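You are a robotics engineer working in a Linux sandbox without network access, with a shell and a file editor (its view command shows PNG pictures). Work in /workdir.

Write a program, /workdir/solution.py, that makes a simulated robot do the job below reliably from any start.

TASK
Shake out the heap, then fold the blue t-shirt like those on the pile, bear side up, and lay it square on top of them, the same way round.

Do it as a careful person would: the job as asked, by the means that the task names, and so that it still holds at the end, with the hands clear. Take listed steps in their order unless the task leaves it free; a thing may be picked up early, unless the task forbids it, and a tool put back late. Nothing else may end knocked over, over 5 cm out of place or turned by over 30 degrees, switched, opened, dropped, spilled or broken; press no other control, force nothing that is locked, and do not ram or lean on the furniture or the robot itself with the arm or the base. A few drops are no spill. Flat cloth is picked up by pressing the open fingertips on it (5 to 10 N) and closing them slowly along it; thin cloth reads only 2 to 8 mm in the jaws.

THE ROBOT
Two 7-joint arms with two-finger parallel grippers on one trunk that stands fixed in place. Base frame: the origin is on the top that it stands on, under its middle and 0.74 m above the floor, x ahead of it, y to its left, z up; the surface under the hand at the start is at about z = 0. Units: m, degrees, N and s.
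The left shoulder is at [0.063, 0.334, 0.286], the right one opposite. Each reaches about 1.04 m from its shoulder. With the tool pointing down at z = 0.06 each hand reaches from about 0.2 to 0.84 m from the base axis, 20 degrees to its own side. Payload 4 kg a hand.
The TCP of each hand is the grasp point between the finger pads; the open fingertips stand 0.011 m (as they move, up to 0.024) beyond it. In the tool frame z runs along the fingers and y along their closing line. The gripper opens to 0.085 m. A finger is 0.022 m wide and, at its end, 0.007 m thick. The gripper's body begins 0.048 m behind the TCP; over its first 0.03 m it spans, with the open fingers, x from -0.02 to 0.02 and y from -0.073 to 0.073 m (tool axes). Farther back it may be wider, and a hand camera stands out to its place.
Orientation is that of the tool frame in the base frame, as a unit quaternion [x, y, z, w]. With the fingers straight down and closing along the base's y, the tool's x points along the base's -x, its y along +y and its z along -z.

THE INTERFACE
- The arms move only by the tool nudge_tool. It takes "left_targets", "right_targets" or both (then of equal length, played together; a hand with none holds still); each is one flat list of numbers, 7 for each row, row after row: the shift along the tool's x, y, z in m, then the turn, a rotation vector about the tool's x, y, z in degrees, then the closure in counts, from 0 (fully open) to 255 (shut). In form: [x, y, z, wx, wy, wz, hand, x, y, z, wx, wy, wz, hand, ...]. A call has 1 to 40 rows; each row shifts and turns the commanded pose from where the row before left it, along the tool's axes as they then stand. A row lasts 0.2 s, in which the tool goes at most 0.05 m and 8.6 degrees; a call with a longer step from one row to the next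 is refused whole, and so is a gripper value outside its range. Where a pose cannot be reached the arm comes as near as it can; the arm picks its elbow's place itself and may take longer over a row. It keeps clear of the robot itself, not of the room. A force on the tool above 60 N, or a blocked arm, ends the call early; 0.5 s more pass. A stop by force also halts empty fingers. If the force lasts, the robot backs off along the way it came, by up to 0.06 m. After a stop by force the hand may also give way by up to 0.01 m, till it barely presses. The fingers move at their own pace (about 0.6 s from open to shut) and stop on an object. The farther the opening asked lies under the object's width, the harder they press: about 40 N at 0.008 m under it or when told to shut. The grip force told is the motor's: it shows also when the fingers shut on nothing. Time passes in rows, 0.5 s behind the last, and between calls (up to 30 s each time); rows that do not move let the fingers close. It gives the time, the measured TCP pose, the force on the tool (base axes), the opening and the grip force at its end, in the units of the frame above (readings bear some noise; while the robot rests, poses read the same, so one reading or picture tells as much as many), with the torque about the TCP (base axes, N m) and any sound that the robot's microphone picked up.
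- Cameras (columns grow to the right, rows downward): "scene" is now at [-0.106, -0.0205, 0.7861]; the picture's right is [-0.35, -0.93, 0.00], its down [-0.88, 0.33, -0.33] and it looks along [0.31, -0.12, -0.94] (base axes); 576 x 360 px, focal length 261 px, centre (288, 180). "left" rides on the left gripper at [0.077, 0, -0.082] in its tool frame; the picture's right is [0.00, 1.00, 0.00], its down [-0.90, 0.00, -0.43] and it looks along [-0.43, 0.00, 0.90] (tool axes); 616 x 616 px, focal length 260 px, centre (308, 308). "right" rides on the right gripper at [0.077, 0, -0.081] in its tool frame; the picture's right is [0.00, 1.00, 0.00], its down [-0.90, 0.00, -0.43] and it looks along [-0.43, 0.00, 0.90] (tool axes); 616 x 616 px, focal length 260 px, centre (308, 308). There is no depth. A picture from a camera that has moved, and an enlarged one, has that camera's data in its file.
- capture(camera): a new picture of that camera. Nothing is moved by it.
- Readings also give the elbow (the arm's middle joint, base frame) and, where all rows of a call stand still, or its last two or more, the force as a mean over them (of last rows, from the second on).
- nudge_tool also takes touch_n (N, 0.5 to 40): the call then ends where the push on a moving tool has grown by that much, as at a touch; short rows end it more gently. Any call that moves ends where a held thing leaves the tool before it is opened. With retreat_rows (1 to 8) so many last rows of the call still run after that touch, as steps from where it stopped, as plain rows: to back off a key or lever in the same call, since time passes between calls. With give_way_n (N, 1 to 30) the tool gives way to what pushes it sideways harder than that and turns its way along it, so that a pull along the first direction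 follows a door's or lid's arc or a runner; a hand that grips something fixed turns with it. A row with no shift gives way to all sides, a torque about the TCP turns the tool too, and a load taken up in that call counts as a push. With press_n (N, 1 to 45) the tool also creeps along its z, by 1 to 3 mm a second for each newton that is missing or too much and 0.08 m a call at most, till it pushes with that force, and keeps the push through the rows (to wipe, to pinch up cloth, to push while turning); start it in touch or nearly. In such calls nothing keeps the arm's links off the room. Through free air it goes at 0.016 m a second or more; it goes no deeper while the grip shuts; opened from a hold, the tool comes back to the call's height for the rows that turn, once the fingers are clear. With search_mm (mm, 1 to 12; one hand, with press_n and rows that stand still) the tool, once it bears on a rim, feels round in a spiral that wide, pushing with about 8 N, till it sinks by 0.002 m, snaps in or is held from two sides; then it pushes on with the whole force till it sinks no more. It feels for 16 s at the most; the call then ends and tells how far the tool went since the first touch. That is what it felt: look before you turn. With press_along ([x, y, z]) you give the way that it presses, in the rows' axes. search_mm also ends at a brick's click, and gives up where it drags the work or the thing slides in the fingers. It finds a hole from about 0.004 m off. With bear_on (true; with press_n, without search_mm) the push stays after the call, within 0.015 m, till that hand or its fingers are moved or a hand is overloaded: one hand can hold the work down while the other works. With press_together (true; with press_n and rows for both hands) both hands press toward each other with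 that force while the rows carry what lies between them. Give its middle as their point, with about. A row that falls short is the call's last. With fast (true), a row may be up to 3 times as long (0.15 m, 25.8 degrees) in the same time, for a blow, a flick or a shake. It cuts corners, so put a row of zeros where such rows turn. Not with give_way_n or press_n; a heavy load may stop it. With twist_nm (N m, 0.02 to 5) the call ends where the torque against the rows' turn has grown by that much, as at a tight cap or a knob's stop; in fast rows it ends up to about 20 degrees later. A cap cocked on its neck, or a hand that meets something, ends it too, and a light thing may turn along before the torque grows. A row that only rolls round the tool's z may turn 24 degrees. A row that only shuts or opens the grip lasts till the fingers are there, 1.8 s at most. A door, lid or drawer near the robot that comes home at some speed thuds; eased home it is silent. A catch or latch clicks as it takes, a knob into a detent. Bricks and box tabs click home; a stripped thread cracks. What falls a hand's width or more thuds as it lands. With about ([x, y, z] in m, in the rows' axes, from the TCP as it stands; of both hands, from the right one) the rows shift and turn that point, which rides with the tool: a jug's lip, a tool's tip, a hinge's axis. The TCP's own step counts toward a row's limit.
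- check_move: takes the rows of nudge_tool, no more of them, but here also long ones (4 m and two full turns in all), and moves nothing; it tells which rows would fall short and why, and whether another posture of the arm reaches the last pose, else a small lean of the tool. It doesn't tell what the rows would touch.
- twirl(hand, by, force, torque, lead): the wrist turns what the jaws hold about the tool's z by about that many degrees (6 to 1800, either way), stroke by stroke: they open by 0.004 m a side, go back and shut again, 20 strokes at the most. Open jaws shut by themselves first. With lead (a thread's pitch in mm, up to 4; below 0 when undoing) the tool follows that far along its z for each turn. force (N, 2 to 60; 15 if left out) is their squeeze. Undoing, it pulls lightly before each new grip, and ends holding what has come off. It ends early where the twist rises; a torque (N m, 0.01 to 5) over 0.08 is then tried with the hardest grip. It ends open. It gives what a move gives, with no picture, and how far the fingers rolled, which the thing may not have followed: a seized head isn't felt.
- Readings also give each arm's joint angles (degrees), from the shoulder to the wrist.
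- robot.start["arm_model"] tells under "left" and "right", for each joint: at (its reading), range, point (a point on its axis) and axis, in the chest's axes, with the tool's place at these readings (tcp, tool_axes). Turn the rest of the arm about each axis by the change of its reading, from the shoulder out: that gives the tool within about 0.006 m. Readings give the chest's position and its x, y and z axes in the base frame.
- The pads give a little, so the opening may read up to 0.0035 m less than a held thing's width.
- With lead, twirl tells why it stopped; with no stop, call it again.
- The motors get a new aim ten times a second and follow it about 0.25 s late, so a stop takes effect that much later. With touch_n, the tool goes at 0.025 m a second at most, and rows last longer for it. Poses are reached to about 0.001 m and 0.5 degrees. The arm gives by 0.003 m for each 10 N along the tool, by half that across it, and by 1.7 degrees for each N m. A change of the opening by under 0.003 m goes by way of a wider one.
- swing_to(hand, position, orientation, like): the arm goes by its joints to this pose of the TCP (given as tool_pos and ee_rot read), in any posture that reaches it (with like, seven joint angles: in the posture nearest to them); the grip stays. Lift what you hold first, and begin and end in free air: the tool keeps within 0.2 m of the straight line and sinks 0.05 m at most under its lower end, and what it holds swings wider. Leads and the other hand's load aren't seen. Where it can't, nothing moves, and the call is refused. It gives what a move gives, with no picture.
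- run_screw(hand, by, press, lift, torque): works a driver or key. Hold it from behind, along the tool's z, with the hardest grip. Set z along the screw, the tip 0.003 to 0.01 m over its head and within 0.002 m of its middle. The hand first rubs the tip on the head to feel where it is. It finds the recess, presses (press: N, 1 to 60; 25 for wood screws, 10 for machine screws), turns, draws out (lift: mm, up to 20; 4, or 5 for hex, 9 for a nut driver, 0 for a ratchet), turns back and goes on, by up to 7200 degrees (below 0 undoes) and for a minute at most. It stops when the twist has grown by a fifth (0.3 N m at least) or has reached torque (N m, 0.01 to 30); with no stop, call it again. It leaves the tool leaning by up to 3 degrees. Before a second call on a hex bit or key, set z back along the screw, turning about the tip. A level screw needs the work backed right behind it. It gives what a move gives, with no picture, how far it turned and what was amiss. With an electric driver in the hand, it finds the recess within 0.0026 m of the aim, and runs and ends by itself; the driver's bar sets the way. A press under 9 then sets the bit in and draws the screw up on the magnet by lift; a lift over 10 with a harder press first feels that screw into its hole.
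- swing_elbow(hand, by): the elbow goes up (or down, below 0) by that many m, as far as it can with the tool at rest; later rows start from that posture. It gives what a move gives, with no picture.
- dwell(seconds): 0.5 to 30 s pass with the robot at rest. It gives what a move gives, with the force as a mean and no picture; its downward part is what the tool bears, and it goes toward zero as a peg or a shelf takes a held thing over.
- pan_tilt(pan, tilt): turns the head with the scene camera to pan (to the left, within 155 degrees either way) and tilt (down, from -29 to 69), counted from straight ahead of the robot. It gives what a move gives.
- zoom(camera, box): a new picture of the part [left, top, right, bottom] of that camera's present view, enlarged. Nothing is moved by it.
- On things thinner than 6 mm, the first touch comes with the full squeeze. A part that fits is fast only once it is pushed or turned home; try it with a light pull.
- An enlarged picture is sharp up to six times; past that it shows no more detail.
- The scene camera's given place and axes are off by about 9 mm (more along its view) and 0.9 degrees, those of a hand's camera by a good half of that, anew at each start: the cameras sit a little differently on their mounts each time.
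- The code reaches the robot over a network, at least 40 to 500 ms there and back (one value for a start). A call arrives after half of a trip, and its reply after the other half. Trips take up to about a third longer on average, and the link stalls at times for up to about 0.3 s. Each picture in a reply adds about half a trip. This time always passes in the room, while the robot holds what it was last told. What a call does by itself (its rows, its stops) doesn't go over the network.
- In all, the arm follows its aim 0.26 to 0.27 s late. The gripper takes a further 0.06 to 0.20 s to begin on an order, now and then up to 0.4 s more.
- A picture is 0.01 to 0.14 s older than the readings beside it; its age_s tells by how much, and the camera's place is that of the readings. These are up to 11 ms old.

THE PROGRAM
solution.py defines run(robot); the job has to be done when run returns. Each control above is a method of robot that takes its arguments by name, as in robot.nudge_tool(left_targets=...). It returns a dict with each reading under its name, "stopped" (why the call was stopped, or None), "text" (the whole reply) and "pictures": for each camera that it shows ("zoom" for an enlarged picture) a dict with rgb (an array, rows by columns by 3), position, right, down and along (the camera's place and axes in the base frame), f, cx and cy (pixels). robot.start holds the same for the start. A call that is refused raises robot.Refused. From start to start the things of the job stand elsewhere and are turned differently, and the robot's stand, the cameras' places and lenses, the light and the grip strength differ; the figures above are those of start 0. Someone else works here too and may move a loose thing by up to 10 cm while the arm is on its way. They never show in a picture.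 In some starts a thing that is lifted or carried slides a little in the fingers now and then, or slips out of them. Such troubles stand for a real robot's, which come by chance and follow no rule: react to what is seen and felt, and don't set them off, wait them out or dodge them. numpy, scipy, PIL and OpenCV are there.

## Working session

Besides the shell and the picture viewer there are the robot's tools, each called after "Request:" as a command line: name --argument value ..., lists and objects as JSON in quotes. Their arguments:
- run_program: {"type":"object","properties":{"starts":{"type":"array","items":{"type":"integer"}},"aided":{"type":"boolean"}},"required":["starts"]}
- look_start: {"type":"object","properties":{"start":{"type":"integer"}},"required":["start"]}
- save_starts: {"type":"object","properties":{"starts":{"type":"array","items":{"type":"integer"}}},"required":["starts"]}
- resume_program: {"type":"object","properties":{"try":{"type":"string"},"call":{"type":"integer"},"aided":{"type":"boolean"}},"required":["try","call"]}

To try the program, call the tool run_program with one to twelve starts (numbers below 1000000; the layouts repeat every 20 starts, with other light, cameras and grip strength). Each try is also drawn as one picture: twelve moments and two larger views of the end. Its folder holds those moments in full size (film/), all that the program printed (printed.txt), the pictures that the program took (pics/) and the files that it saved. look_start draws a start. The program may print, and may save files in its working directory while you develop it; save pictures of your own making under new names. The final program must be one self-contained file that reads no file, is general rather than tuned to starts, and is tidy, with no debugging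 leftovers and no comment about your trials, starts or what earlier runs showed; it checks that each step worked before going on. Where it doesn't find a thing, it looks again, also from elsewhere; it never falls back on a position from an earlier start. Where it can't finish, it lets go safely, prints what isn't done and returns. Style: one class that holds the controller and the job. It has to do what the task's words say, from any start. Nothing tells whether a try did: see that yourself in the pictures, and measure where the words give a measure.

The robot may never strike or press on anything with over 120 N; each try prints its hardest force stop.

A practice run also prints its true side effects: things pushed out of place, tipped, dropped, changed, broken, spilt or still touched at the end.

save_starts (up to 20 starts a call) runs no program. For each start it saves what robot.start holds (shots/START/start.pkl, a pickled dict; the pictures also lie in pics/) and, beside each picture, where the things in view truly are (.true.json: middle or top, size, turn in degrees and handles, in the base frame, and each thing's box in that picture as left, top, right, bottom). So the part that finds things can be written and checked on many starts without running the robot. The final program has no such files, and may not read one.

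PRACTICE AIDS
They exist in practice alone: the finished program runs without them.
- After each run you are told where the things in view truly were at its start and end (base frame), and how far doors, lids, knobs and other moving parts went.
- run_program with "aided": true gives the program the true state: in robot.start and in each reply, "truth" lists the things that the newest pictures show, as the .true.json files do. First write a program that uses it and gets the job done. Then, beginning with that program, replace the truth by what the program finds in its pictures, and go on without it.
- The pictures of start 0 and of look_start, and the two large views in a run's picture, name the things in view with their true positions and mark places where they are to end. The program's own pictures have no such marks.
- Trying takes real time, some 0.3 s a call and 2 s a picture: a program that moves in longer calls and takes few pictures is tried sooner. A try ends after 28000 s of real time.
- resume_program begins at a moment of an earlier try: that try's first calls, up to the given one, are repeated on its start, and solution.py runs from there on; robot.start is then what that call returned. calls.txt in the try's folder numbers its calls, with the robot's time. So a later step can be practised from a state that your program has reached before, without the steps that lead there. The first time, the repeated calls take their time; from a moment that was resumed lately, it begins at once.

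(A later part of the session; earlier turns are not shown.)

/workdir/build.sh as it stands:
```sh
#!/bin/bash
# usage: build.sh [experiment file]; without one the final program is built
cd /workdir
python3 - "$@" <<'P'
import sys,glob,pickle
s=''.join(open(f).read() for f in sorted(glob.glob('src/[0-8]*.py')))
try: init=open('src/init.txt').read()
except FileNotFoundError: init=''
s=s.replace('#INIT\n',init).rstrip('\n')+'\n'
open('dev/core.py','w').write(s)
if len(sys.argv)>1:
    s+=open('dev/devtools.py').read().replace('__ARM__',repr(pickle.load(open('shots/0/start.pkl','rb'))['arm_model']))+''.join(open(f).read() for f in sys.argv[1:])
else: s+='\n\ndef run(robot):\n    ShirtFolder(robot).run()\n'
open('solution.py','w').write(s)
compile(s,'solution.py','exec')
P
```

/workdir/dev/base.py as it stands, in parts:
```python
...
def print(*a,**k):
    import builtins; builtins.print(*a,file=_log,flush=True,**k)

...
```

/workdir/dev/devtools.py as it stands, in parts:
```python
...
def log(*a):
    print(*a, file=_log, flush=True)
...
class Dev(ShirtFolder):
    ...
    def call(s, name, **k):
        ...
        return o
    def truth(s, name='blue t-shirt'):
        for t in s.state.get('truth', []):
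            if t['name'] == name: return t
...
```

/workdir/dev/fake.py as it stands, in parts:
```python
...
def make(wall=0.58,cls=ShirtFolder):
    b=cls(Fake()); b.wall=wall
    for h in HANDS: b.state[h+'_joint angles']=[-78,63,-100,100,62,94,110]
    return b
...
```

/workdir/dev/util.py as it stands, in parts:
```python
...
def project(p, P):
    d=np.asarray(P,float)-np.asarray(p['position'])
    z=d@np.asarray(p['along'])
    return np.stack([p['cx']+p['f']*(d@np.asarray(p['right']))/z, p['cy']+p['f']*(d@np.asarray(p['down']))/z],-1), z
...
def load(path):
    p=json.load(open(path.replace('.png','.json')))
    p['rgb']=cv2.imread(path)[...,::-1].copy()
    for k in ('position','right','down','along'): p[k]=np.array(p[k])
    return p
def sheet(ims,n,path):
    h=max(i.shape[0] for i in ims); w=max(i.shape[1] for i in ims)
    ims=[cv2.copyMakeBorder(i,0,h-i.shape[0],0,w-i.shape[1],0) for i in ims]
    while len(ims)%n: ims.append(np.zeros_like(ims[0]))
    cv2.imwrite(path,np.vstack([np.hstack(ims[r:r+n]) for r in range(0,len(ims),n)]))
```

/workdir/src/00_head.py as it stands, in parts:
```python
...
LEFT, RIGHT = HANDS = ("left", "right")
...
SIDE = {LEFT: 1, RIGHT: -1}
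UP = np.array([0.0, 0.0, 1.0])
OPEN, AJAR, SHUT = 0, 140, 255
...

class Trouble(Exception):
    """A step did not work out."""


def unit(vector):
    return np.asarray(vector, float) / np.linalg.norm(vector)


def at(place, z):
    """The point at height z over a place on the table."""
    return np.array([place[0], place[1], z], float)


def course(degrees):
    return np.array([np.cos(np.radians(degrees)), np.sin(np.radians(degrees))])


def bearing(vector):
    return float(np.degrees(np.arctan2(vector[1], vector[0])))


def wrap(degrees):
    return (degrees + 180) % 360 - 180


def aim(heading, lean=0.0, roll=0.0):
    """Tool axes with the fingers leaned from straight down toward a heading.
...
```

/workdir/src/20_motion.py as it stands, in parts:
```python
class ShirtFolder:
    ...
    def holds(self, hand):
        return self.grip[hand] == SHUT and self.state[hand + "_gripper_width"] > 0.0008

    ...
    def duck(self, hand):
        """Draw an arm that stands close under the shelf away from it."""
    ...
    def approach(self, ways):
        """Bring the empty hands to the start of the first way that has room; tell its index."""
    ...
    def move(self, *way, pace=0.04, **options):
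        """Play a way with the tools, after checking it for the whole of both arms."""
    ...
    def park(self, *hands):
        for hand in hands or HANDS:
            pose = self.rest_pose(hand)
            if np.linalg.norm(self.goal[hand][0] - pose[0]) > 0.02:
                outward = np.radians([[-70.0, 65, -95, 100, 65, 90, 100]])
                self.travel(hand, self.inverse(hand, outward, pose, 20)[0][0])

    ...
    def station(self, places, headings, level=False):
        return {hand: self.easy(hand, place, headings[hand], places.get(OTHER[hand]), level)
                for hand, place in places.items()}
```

```bash
cd /workdir; python3 - <<'E'
s=open('src/00_head.py').read()
s=s.replace('''

class Trouble''','''
# Maps of the table are indexed [x, y]: their cell size, first cell and shape.
CELL, ORIGIN, MAP_SHAPE = 0.002, np.array([-0.26, -0.9]), (560, 780)
GRID = ORIGIN + CELL * np.moveaxis(np.indices(MAP_SHAPE), 0, -1)


class Trouble''',1)
s+='''def project(picture, points):
    rays = np.asarray(points) - picture["position"]
    depth = np.maximum(rays @ picture["along"], 1e-6)
    return np.stack([picture["cx"] + picture["f"] * (rays @ picture["right"]) / depth,
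                     picture["cy"] + picture["f"] * (rays @ picture["down"]) / depth], -1)


def colours_at(picture, points):
    """What a picture shows at a 2-D array of points; black where they are out of view."""
    pixels = np.clip(project(picture, points) - 0.5, -9, 9999).astype(np.float32)
    return cv2.remap(np.ascontiguousarray(picture["rgb"]), pixels, None, cv2.INTER_LINEAR)


def from_above(picture, z=0.0):
    return colours_at(picture, np.dstack([GRID, np.full(MAP_SHAPE, z)]))


def sample(field, places):
    cells = np.moveaxis((np.asarray(places) - ORIGIN) / CELL, -1, 0)
    return ndimage.map_coordinates(field, cells, output=float, order=1, mode="nearest")


def disc(radius):
    return cv2.getStructuringElement(cv2.MORPH_ELLIPSE, (2 * radius + 1, 2 * radius + 1))


def morph(mask, operation, radius):
    return cv2.morphologyEx(mask.astype(np.uint8), operation, disc(radius)) > 0


def largest(mask):
    labels, count = ndimage.label(mask)
    return labels == 1 + np.bincount(labels.ravel())[1:].argmax() if count else mask


def resample(polygon, step):
    """Evenly spaced points round a closed polygon."""
    closed = np.vstack([polygon, polygon[:1]])
    length = np.r_[0, np.cumsum(np.linalg.norm(np.diff(closed, axis=0), axis=1))]
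    marks = np.arange(0, length[-1], step)
    return np.stack([np.interp(marks, length, column) for column in closed.T], 1)


def outline_of(mask):
    """The rim of a mask as places 4 mm apart, counter-clockwise."""
    rims, _ = cv2.findContours(mask.astype(np.uint8), cv2.RETR_EXTERNAL, cv2.CHAIN_APPROX_NONE)
    rim = ORIGIN + CELL * max(rims, key=len)[:, 0, ::-1]
    if cv2.contourArea(rim.astype(np.float32), oriented=True) < 0:
        rim = rim[::-1]
    return resample(ndimage.gaussian_filter1d(rim, 1.0, axis=0, mode="wrap"), 0.004)


def corners_of(outline):
    """The points that stick out of an outline: (tip, direction into the cloth, sharpness)."""
    ahead, behind = (np.roll(outline, shift, 0) - outline for shift in (-7, 7))
    bend = np.degrees(np.arctan2(behind[:, 1] * ahead[:, 0] - behind[:, 0] * ahead[:, 1],
                                 -(ahead * behind).sum(1)))
    peaks = (bend == ndimage.maximum_filter1d(bend, 13, mode="wrap")) & (bend > 35)
    return [(outline[k], unit(unit(ahead[k]) + unit(behind[k])), bend[k])
            for k in np.flatnonzero(peaks)]


'''
open('src/00_head.py','w').write(s)
E
cat > src/init.txt <<'E'
        self.mount = np.zeros(6)
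        self.wood = None
        self.pile = None
E
cat > src/30_vision.py <<'E'
    # ------------------------------------------------------------------ seeing

    def corrected(self, picture, mount=None):
        """A head camera picture with the camera's true seat on its mount worked in."""
        mount = self.mount if mount is None else mount
        axes = np.array([picture["right"], picture["down"], picture["along"]]).T
        right, down, along = (axes @ Rotation.from_rotvec(mount[3:]).as_matrix()).T
        return dict(picture, position=picture["position"] + axes @ mount[:3],
                    right=right, down=down, along=along)

    def capture(self, camera):
        return self.call("capture", camera=camera)["pictures"][camera]

    def close_up(self, points):
        """An enlarged head camera picture that holds all the points."""
        pixels = project(self.corrected(self.head), points)
        size = self.head["rgb"].shape[1::-1]
        box = [int(edge) for edge in np.r_[np.clip(pixels.min(0), 0, size),
                                           np.clip(pixels.max(0) + 1, 0, size)]]
        return self.corrected(self.call("zoom", camera="scene", box=box)["pictures"]["zoom"])

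    @staticmethod
    def tints(rgb):
        """Blueness and redness, both independent of brightness."""
        red, green, blue = np.moveaxis(np.log(cv2.GaussianBlur(rgb.astype(np.float32), (0, 0), 0.8) + 5), -1, 0)
        return np.dstack([blue - red, red - 1.6 * green + 0.6 * blue])

    def survey(self):
        """Learn the table's colour in this light and find the wall; tell where wood is bare."""
        self.head = self.capture("scene")
        rgb = from_above(self.corrected(self.head))
        tints = self.tints(rgb)
        middle = tints[(np.abs(GRID - [0.2, -0.1]) < [0.25, 0.4]).all(-1) & rgb.all(-1)]
        self.wood = np.median(middle[middle[:, 0] < np.percentile(middle[:, 0], 10) + 0.25], axis=0)
        bare = (tints[..., 0] - self.wood[0] < 0.22) & rgb.all(-1)
        edge = bare[:-12] & bare[5:-7] & ~bare[6:-6] & ~bare[12:] & rgb.all(-1)[12:]
        ahead = GRID[6:-6, 0, 0]
        votes = ndimage.gaussian_filter1d(edge.sum(1) * 1.0 * (ahead > 0.4), 2.5)
        if votes.max() < 6:
            raise Trouble("the table's far edge is not to be seen")
        self.wall = float(ahead[votes.argmax()])
        return bare

    def sight_fingertips(self, hand):
        """Find a shut hand's fingertips in a close-up: (picture, their place, their pixel)."""
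        place, axes = self.measured(hand)
        tip = place + 0.024 * axes[:, 2]
        picture = self.close_up(tip + 0.09 * np.vstack([np.eye(3), -np.eye(3)]))

        def block(half_x, half_y, start, end):
            corners = [place + axes @ [x, y, z] for x in (-half_x, half_x)
                       for y in (-half_y, half_y) for z in (start, end)]
            hull = cv2.convexHull(np.round(16 * (project(picture, corners) - 0.5)).astype(np.int32))
            return cv2.fillConvexPoly(np.zeros(red.shape, np.float32), hull, 1.0, shift=4)

        red = cv2.GaussianBlur(picture["rgb"][..., 0].astype(np.float32), (0, 0), 1)
        dark = np.clip((0.8 - red / np.median(red)) / 0.25, 0, 1)
        pattern = 2 * block(0.011, 0.007, 0.0, 0.024) - block(0.017, 0.013, 0.004, 0.032)
        left, top, width, height = cv2.boundingRect((pattern != 0).astype(np.uint8))
        match = cv2.matchTemplate(dark, pattern[top:top + height, left:left + width], cv2.TM_CCORR)
        rows, columns = np.indices(match.shape)
        leeway = 0.05 * picture["f"] / np.linalg.norm(tip - picture["position"])
        match[np.hypot(columns - left, rows - top) > leeway] = 0
        row, column = np.unravel_index(match.argmax(), match.shape)
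        return picture, tip, project(picture, tip) + [column - left, row - top]

    def calibrate(self, bare):
        """Find the head camera's seat by showing it the fingertips over bare wood."""
        spots = GRID[ndimage.distance_transform_edt(bare) * CELL > 0.1]
        sights = []
        for wishes in ([(1, 0.25), (1, -0.4)], [(0.18, 0.1), (0.3, -0.33)], [(0.4, 0.05), (0.4, -0.25)]):
            for hand, wish in zip(HANDS, wishes):
                spot = spots[np.linalg.norm(spots - wish, axis=1).argmin()]
                ways = [[{hand: (at(spot, z), aim(heading * SIDE[hand], 35), SHUT)} for z in (0.14, 0.05)]
                        for heading in (-100, -120, -140, 150, 110)]
                try:
                    way = ways[self.approach(ways)]
                except Trouble:
                    continue
                self.move(*way, {hand: (), "rows": 3})
                sights.append(self.sight_fingertips(hand))
                self.move(way[0])
        if len(sights) < 4:
            raise Trouble("the head camera could not be calibrated")

        def misses(mount):
            return np.concatenate([(project(self.corrected(picture, mount), tip) - pixel)
                                   / picture["f"] / 0.002 for picture, tip, pixel in sights])

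        def residuals(mount):
            return np.r_[np.arcsinh(misses(mount)), mount / [0.01, 0.01, 0.015, 0.016, 0.016, 0.016]]

        self.mount = optimize.least_squares(residuals, np.zeros(6), x_scale=0.01).x
        self.note("calibration", self.mount, misses(self.mount))

    def cloth_in(self, rgb, allowed):
        """Masks of the shirt and of its bear in a map."""
        blueness, redness = np.moveaxis(self.tints(rgb) - self.wood, -1, 0)
        core = morph((blueness > 0.72) & allowed & rgb.all(-1), cv2.MORPH_OPEN, 1)
        blue = morph(core, cv2.MORPH_DILATE, 2) & (blueness > 0.5)
        orange = morph((cv2.GaussianBlur(redness, (0, 0), 1.2) > 0.075) & (blueness < 0.4),
                       cv2.MORPH_OPEN, 2)
        near = ndimage.binary_fill_holes(morph(blue, cv2.MORPH_CLOSE, 30))
        mask = largest(ndimage.binary_fill_holes(morph(blue | orange & near, cv2.MORPH_CLOSE, 2)))
        return mask, orange & mask

    def look(self):
        """Take the hands out of the way and map the shirt as it lies on the table."""
        self.park()
        picture = self.close_up([(x, y, 0) for x in (-0.08, self.wall + 0.02) for y in (-0.5, 0.38)])
        rgb = from_above(picture, 0.004)
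        mask, bear = self.cloth_in(rgb, (GRID[..., 0] < self.wall + 0.03)
                                   & (np.linalg.norm(GRID - self.pile[0], axis=-1) > 0.2))
        self.note_map(rgb, mask, bear)
        if mask.sum() * CELL ** 2 < 0.008:
            raise Trouble("the shirt is not to be seen")
        return dict(mask=mask, bear=bear, outline=outline_of(mask), rgb=rgb,
                    middle=GRID[mask].mean(0), area=mask.sum() * CELL ** 2)

    def look_hanging(self):
        """How far the shirt hangs down between the hands, and how much bear (m²) it shows."""
        left, right = (self.goal[hand][0] for hand in HANDS)
        drop = np.arange(0, left[2] + 0.06, CELL)
        across = np.linspace(left, right, int(np.linalg.norm(left - right) / CELL))
        plane = across - drop[:, None, None] * UP
        picture = self.close_up([plane[i, j] + offset for i in (0, -1) for j in (0, -1)
                                 for offset in ([0, 0.08, 0.05], [0, -0.08, 0])])
        mask, bear = self.cloth_in(colours_at(picture, plane), True)
        if not mask.any():
            raise Trouble("nothing hangs between the hands")
        return drop[mask.any(1)].max(), bear[drop > 0.08].sum() * CELL ** 2

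E
cat > src/40_handle.py <<'E'
    # ------------------------------------------------------------------ handling cloth

    def descent(self, places, headings):
        """The two stations, high and low, by which hands come down on places."""
        low = self.station({hand: at(place, 0.03) for hand, place in places.items()}, headings, True)
        return [{hand: (at(place, 0.135), axes) for hand, (place, axes) in low.items()}, low]

    def pinch(self, ways, opening=AJAR):
        """Pinch the cloth where the first workable way comes down; tell that way's index."""
        index = self.approach(ways)
        high, low = ways[index][:2]
        still = {hand: () for hand in low}
        self.move({hand: (*pose, opening) for hand, pose in high.items()}, low)
        self.move(dict(still, rows=2), {**{hand: (None, None, SHUT) for hand in low}, "rows": 5},
                  still, press_n=6)
        self.check_hold(*low)
        return index

    def check_hold(self, *hands):
        for hand in hands:
            if not self.holds(hand):
                raise Trouble(f"the {hand} hand holds no cloth")

    def let_go(self, *hands):
        """Open the jaws a little and rise from the cloth."""
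        self.move({**{hand: (None, None, 170) for hand in hands}, "rows": 2},
                  {hand: () for hand in hands},
                  {hand: (at(self.goal[hand][0], max(self.goal[hand][0][2], 0.14)),) for hand in hands})

    def shake(self, hands, stroke, times):
        targets = {}
        for hand in hands:
            step = np.asarray(stroke) @ self.goal[hand][1]
            targets[hand + "_targets"] = [float(number) for sign in (1, 0, -1, 0) * times
                                          for number in (*sign * step, 0, 0, 0, SHUT)]
        if self.call("nudge_tool", fast=True, **targets)["stopped"]:
            self.goal.update({hand: self.measured(hand) for hand in hands})
        self.check_hold(*hands)

    def middle_x(self):
        return min(self.wall - 0.23, 0.42)

    def draw_out(self, shirt):
        """Lift the shirt by one tip, shake it loose and trail it across the free table."""
        tips = sorted(corners_of(shirt["outline"]), reverse=True,
                      key=lambda c: np.linalg.norm(c[0] - shirt["middle"]) + 0.0005 * c[2] + 0.3 * c[0][0])
        grips = [(tip + 0.018 * inward, bearing(inward)) for tip, inward, _ in tips[:5]]
        grips += [(shirt["middle"], heading) for heading in (0, 45, 90, 135)]
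        x, ways = self.middle_x() + 0.02, []
        for place, inward in grips:
            for hand in (RIGHT, LEFT):
                for heading in (inward, inward + 180):
                    side = SIDE[hand]
                    carry = {hand: min((90, -90), key=lambda h: abs(wrap(h - heading)))}
                    stops = [(x, -0.05, 0.33), (x, -0.05 - 0.1 * side, 0.5), (x, -0.05 - 0.28 * side, 0.48),
                             (x, -0.05, 0.25), (x, -0.05 + 0.18 * side, 0.06), (x, -0.05 + 0.23 * side, 0.04)]
                    ways.append(self.descent({hand: place}, {hand: heading})
                                + [self.station({hand: at(place, 0.2)}, {hand: heading})]
                                + [self.station({hand: np.array(stop)}, carry) for stop in stops])
        way = ways[self.pinch(ways)]
        hands = list(way[0])
        self.move(*way[2:5])
        self.shake(hands, [0, 0, -0.1], 2)
        self.move(*way[5:])
        self.let_go(*hands)

    def pair(self, middle, span, facing, cameras):
        """A station with the hands a span apart, the left one toward the bearing facing."""
        offset = at(course(facing), 0) * span / 2
        return self.station({LEFT: middle + offset, RIGHT: middle - offset},
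                            {hand: facing + cameras[hand] for hand in HANDS})

    def laying(self, span, cameras, length, toward):
        """Stations that lay hanging cloth down along x, the hands going toward that sign."""
        far = min(self.wall - 0.075, self.middle_x() + length / 2)
        ends = [max(far - length - 0.03, 0.11), far][::toward]
        first, last = np.array([ends[0], -0.03, length + 0.01]), np.array([ends[1], -0.03, 0.035])
        stops = [first + share * (last - first) for share in (0, 0.25, 0.5, 0.75, 1)]
        return [self.pair(stop, span, 90, cameras) for stop in stops]

    def hoist(self, places, span):
        """Take the shirt up at two places, pull it taut and shake it; tell the grip."""
        left, right = sorted(places, key=lambda place: -place[1])
        facing, gap = bearing(left - right), np.linalg.norm(left - right)
        top = np.array([self.middle_x(), -0.03, 0.42])
        choices = [dict(zip(HANDS, turns)) for turns in ((0, 180), (180, 0), (0, 0), (180, 180))]
        ways = [self.descent({LEFT: left, RIGHT: right}, {hand: facing + cameras[hand] for hand in HANDS})
                + [self.pair(at((left + right) / 2, 0.18), gap, facing, cameras),
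                   self.pair(top, gap, 90, cameras), self.pair(top, max(span, gap), 90, cameras)]
                for cameras in choices]
        index = self.pinch(ways)
        cameras = choices[index]
        self.move(*ways[index][2:4])
        self.check_hold(*HANDS)
        self.move({hand: (self.goal[hand][0] + [0, SIDE[hand] * (0.56 - gap) / 2, 0],) for hand in HANDS},
                  pace=0.005, touch_n=2.5)
        self.check_hold(*HANDS)
        span = np.linalg.norm(self.goal[LEFT][0] - self.goal[RIGHT][0]) - 0.02
        self.move(self.pair(top, span, 90, cameras))
        self.shake(HANDS, [0.07, 0, -0.04], 2)
        return span, cameras

    def shake_out(self, places, span):
        span, cameras = self.hoist(places, span)
        self.call("dwell", seconds=1.0)
        length, bear = self.look_hanging()
        self.note("hanging", span, length, bear)
        self.move(*self.laying(span, cameras, min(length, 0.41), -1 if bear > 0.002 else 1), pace=0.035)
        self.let_go(*HANDS)

E
python3 - <<'E'
s=open('/workdir/dev/devtools.py').read()
s=s.replace("    def truth(","""    def note(s, *a): log('   NOTE', *a)
    def note_map(s, rgb, mask, bear):
        pickle.dump(dict(png=cv2.imencode('.png', rgb)[1], mask=np.packbits(mask), bear=np.packbits(bear), truth=s.state.get('truth'), wall=s.wall, wood=s.wood, mount=s.mount, pile=s.pile), open(f'map{s.n:03d}.pkl', 'wb'))
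    def truth(""")
open('/workdir/dev/devtools.py','w').write(s)
E
cat > dev/e7.py <<'E'
def main(b):
    b.call('pan_tilt',pan=-5,tilt=60)
    b.survey(); log('wall',b.wall)
    for h in HANDS: b.duck(h)
    b.park()
    b.calibrate(b.survey()); b.survey(); log('wall',b.wall)
    t=b.truth('folded blue t-shirt'); b.pile=(np.array(t['centre'][:2]) if t else np.array([0.1,-0.58]),)
    b.draw_out(b.look())
    s=b.look(); c=corners_of(s['outline'])
    p,q=max(((p,q) for p in c for q in c),key=lambda x:np.linalg.norm(x[0][0]-x[1][0]))
    b.shake_out([k[0]+0.018*k[1] for k in (p,q)],0.47)
    s=b.look(); t=b.truth()
    H=np.array(t['own_corners'])[:2,:2]
    b.shake_out([h+0.018*unit(s['middle']-h) for h in H],0.28)
    b.look()
E
./build.sh dev/e7.py; cd dev; cat > t.py <<'E'
from fake import *
import util,glob,time
class T(ShirtFolder):
    def capture(s,c): return s.pic
    def close_up(s,p): return s.pic
    def measured(s,h): return s.m if hasattr(s,'m') else super().measured(h)
b=make(cls=T); W=[]
for i in range(20):
    b.pic=util.load(f'../shots/{i}/pics/000_scene.png'); t=time.time()
    try: b.survey(); W.append(round(b.wall,3))
    except Trouble: W.append(None)
print(W,time.time()-t)
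ims=[]
for f in sorted(glob.glob('../runs/009_start*/cal*.pkl')):
    b.m,b.pic=pickle.load(open(f,'rb')); im=b.pic['rgb'][...,::-1].copy()
    _,tip,px=b.sight_fingertips(LEFT); u,v=px.astype(int); cv2.circle(im,(u,v),2,(0,0,255),-1); ims.append(im[v-50:v+50,u-50:u+50])
util.sheet(ims,8,'../pics/a.png')
E
python3 t.py
```

```text
[0.636, 0.568, 0.732, 0.74, 0.58, 0.552, 0.732, 0.6, 0.604, 0.626, 0.622, 0.576, 0.556, 0.574, 0.676, 0.602, 0.738, 0.562, 0.572, 0.64] 0.039766788482666016
```

View /workdir/pics/a.png

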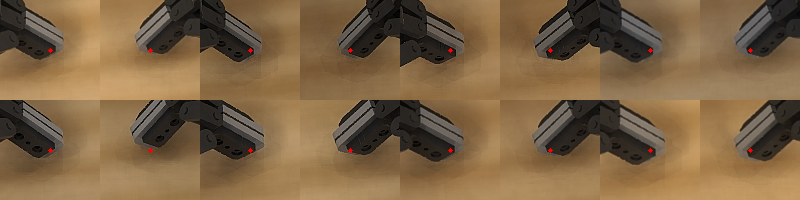

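```bash
cd /workdir && ls . src dev runs && cat build.sh && cat src/00_head.py
```

```text
.:
build.sh
dev
pics
runs
shots
solution.py
src
start0

dev:
base.py
core.py
devtools.py
e1.py
e2.py
e3.py
e4.py
e5.py
e6.py
e7.py
fake.py
kin.py
t.py
util.py
x.py

runs:
002_start1
003_start0
004_start0
004_start13
005_start2
006_start2
006_start22
006_start42
006_start62
007_start22
008_start22
009_start12
009_start14
009_start17
009_start3
009_start5
009_start7

src:
00_head.py
20_motion.py
30_vision.py
40_handle.py
init.txt
#!/bin/bash
# usage: build.sh [experiment file]; without one the final program is built
cd /workdir
python3 - "$@" <<'P'
import sys,glob,pickle
s=''.join(open(f).read() for f in sorted(glob.glob('src/[0-8]*.py')))
try: init=open('src/init.txt').read()
except FileNotFoundError: init=''
s=s.replace('#INIT\n',init).rstrip('\n')+'\n'
open('dev/core.py','w').write(s)
if len(sys.argv)>1:
    s+=open('dev/devtools.py').read().replace('__ARM__',repr(pickle.load(open('shots/0/start.pkl','rb'))['arm_model']))+''.join(open(f).read() for f in sys.argv[1:])
else: s+='\n\ndef run(robot):\n    ShirtFolder(robot).run()\n'
open('solution.py','w').write(s)
compile(s,'solution.py','exec')
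P
"""Shake out a crumpled t-shirt, fold it like those on the pile and stack it on them."""
import cv2
import numpy as np
from scipy import ndimage, optimize
from scipy.spatial import cKDTree
from scipy.spatial.transform import Rotation

LEFT, RIGHT = HANDS = ("left", "right")
OTHER = {LEFT: RIGHT, RIGHT: LEFT}
SIDE = {LEFT: 1, RIGHT: -1}
UP = np.array([0.0, 0.0, 1.0])
OPEN, AJAR, SHUT = 0, 140, 255

# The shelf that overhangs the table: how far it stands out of the wall, and its underside.
SHELF_DEPTH, SHELF_Z = 0.30, 0.645
# Balls that wrap an arm: (from joint, to joint, share of the way, radius) ...
ARM_BALLS = [(0, 1, -0.7, 0.05), (0, 1, 0.0, 0.05), (0, 1, 1.0, 0.075),
             (1, 3, 0.25, 0.06), (1, 3, 0.45, 0.052), (1, 3, 0.65, 0.052), (1, 3, 0.83, 0.062),
             (1, 3, 1.0, 0.07), (3, 5, 0.2, 0.06), (3, 5, 0.4, 0.052), (3, 5, 0.6, 0.045),
             (3, 5, 0.8, 0.046), (3, 5, 1.0, 0.052), (5, 6, 0.4, 0.045), (5, 6, 0.8, 0.042)]
# ... and its gripper with the cameras: (x, y, z in the tool frame, radius).
HAND_BALLS = np.array([(0, 0, -0.135, 0.043), (0, 0, -0.085, 0.04), (0.05, 0.025, -0.15, 0.028),
                       (0.05, -0.025, -0.15, 0.028), (0.08, 0, -0.092, 0.026),
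                       (-0.052, 0, -0.115, 0.026), (0, 0.03, -0.055, 0.026),
                       (0, -0.03, -0.055, 0.026), (0, 0, -0.012, 0.016)])
RADII = np.r_[[ball[3] for ball in ARM_BALLS], HAND_BALLS[:, 3]]
# The post that carries the head, with its foot plate: (x, y, z, radius).
POST = np.array([(0, 0, 0.03, 0.055), (0.05, 0, 0.09, 0.04), (-0.06, 0, 0.08, 0.05)]
                + [(-0.02 * i, 0, 0.12 + 0.09 * i, 0.05) for i in range(8)]
                + [(-0.14, 0, 0.86, 0.13)])

# Maps of the table are indexed [x, y]: their cell size, first cell and shape.
CELL, ORIGIN, MAP_SHAPE = 0.002, np.array([-0.26, -0.9]), (560, 780)
GRID = ORIGIN + CELL * np.moveaxis(np.indices(MAP_SHAPE), 0, -1)


class Trouble(Exception):
    """A step did not work out."""


def unit(vector):
    return np.asarray(vector, float) / np.linalg.norm(vector)


def at(place, z):
    """The point at height z over a place on the table."""
    return np.array([place[0], place[1], z], float)


def course(degrees):
    return np.array([np.cos(np.radians(degrees)), np.sin(np.radians(degrees))])


def bearing(vector):
    return float(np.degrees(np.arctan2(vector[1], vector[0])))


def wrap(degrees):
    return (degrees + 180) % 360 - 180


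def aim(heading, lean=0.0, roll=0.0):
    """Tool axes with the fingers leaned from straight down toward a heading.

    With no roll the hand's camera is on the heading's side and the jaws close across it.
    """
    turn = Rotation.from_euler("ZYZ", [heading, -lean, roll], degrees=True)
    return turn.as_matrix() @ np.diag([1.0, -1.0, -1.0])


def turn_between(start, end):
    """Rotation vector, in the axes of start, that turns start into end."""
    return Rotation.from_matrix(np.swapaxes(start, -1, -2) @ end).as_rotvec()


def project(picture, points):
    rays = np.asarray(points) - picture["position"]
    depth = np.maximum(rays @ picture["along"], 1e-6)
    return np.stack([picture["cx"] + picture["f"] * (rays @ picture["right"]) / depth,
                     picture["cy"] + picture["f"] * (rays @ picture["down"]) / depth], -1)


def colours_at(picture, points):
    """What a picture shows at a 2-D array of points; black where they are out of view."""
    pixels = np.clip(project(picture, points) - 0.5, -9, 9999).astype(np.float32)
    return cv2.remap(np.ascontiguousarray(picture["rgb"]), pixels, None, cv2.INTER_LINEAR)


def from_above(picture, z=0.0):
    return colours_at(picture, np.dstack([GRID, np.full(MAP_SHAPE, z)]))


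def sample(field, places):
    cells = np.moveaxis((np.asarray(places) - ORIGIN) / CELL, -1, 0)
    return ndimage.map_coordinates(field, cells, output=float, order=1, mode="nearest")


def disc(radius):
    return cv2.getStructuringElement(cv2.MORPH_ELLIPSE, (2 * radius + 1, 2 * radius + 1))


def morph(mask, operation, radius):
    return cv2.morphologyEx(mask.astype(np.uint8), operation, disc(radius)) > 0


def largest(mask):
    labels, count = ndimage.label(mask)
    return labels == 1 + np.bincount(labels.ravel())[1:].argmax() if count else mask


def resample(polygon, step):
    """Evenly spaced points round a closed polygon."""
    closed = np.vstack([polygon, polygon[:1]])
    length = np.r_[0, np.cumsum(np.linalg.norm(np.diff(closed, axis=0), axis=1))]
    marks = np.arange(0, length[-1], step)
    return np.stack([np.interp(marks, length, column) for column in closed.T], 1)


def outline_of(mask):
    """The rim of a mask as places 4 mm apart, counter-clockwise."""
    rims, _ = cv2.findContours(mask.astype(np.uint8), cv2.RETR_EXTERNAL, cv2.CHAIN_APPROX_NONE)
    rim = ORIGIN + CELL * max(rims, key=len)[:, 0, ::-1]
    if cv2.contourArea(rim.astype(np.float32), oriented=True) < 0:
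        rim = rim[::-1]
    return resample(ndimage.gaussian_filter1d(rim, 1.0, axis=0, mode="wrap"), 0.004)


def corners_of(outline):
    """The points that stick out of an outline: (tip, direction into the cloth, sharpness)."""
    ahead, behind = (np.roll(outline, shift, 0) - outline for shift in (-7, 7))
    bend = np.degrees(np.arctan2(behind[:, 1] * ahead[:, 0] - behind[:, 0] * ahead[:, 1],
                                 -(ahead * behind).sum(1)))
    peaks = (bend == ndimage.maximum_filter1d(bend, 13, mode="wrap")) & (bend > 35)
    return [(outline[k], unit(unit(ahead[k]) + unit(behind[k])), bend[k])
            for k in np.flatnonzero(peaks)]
```

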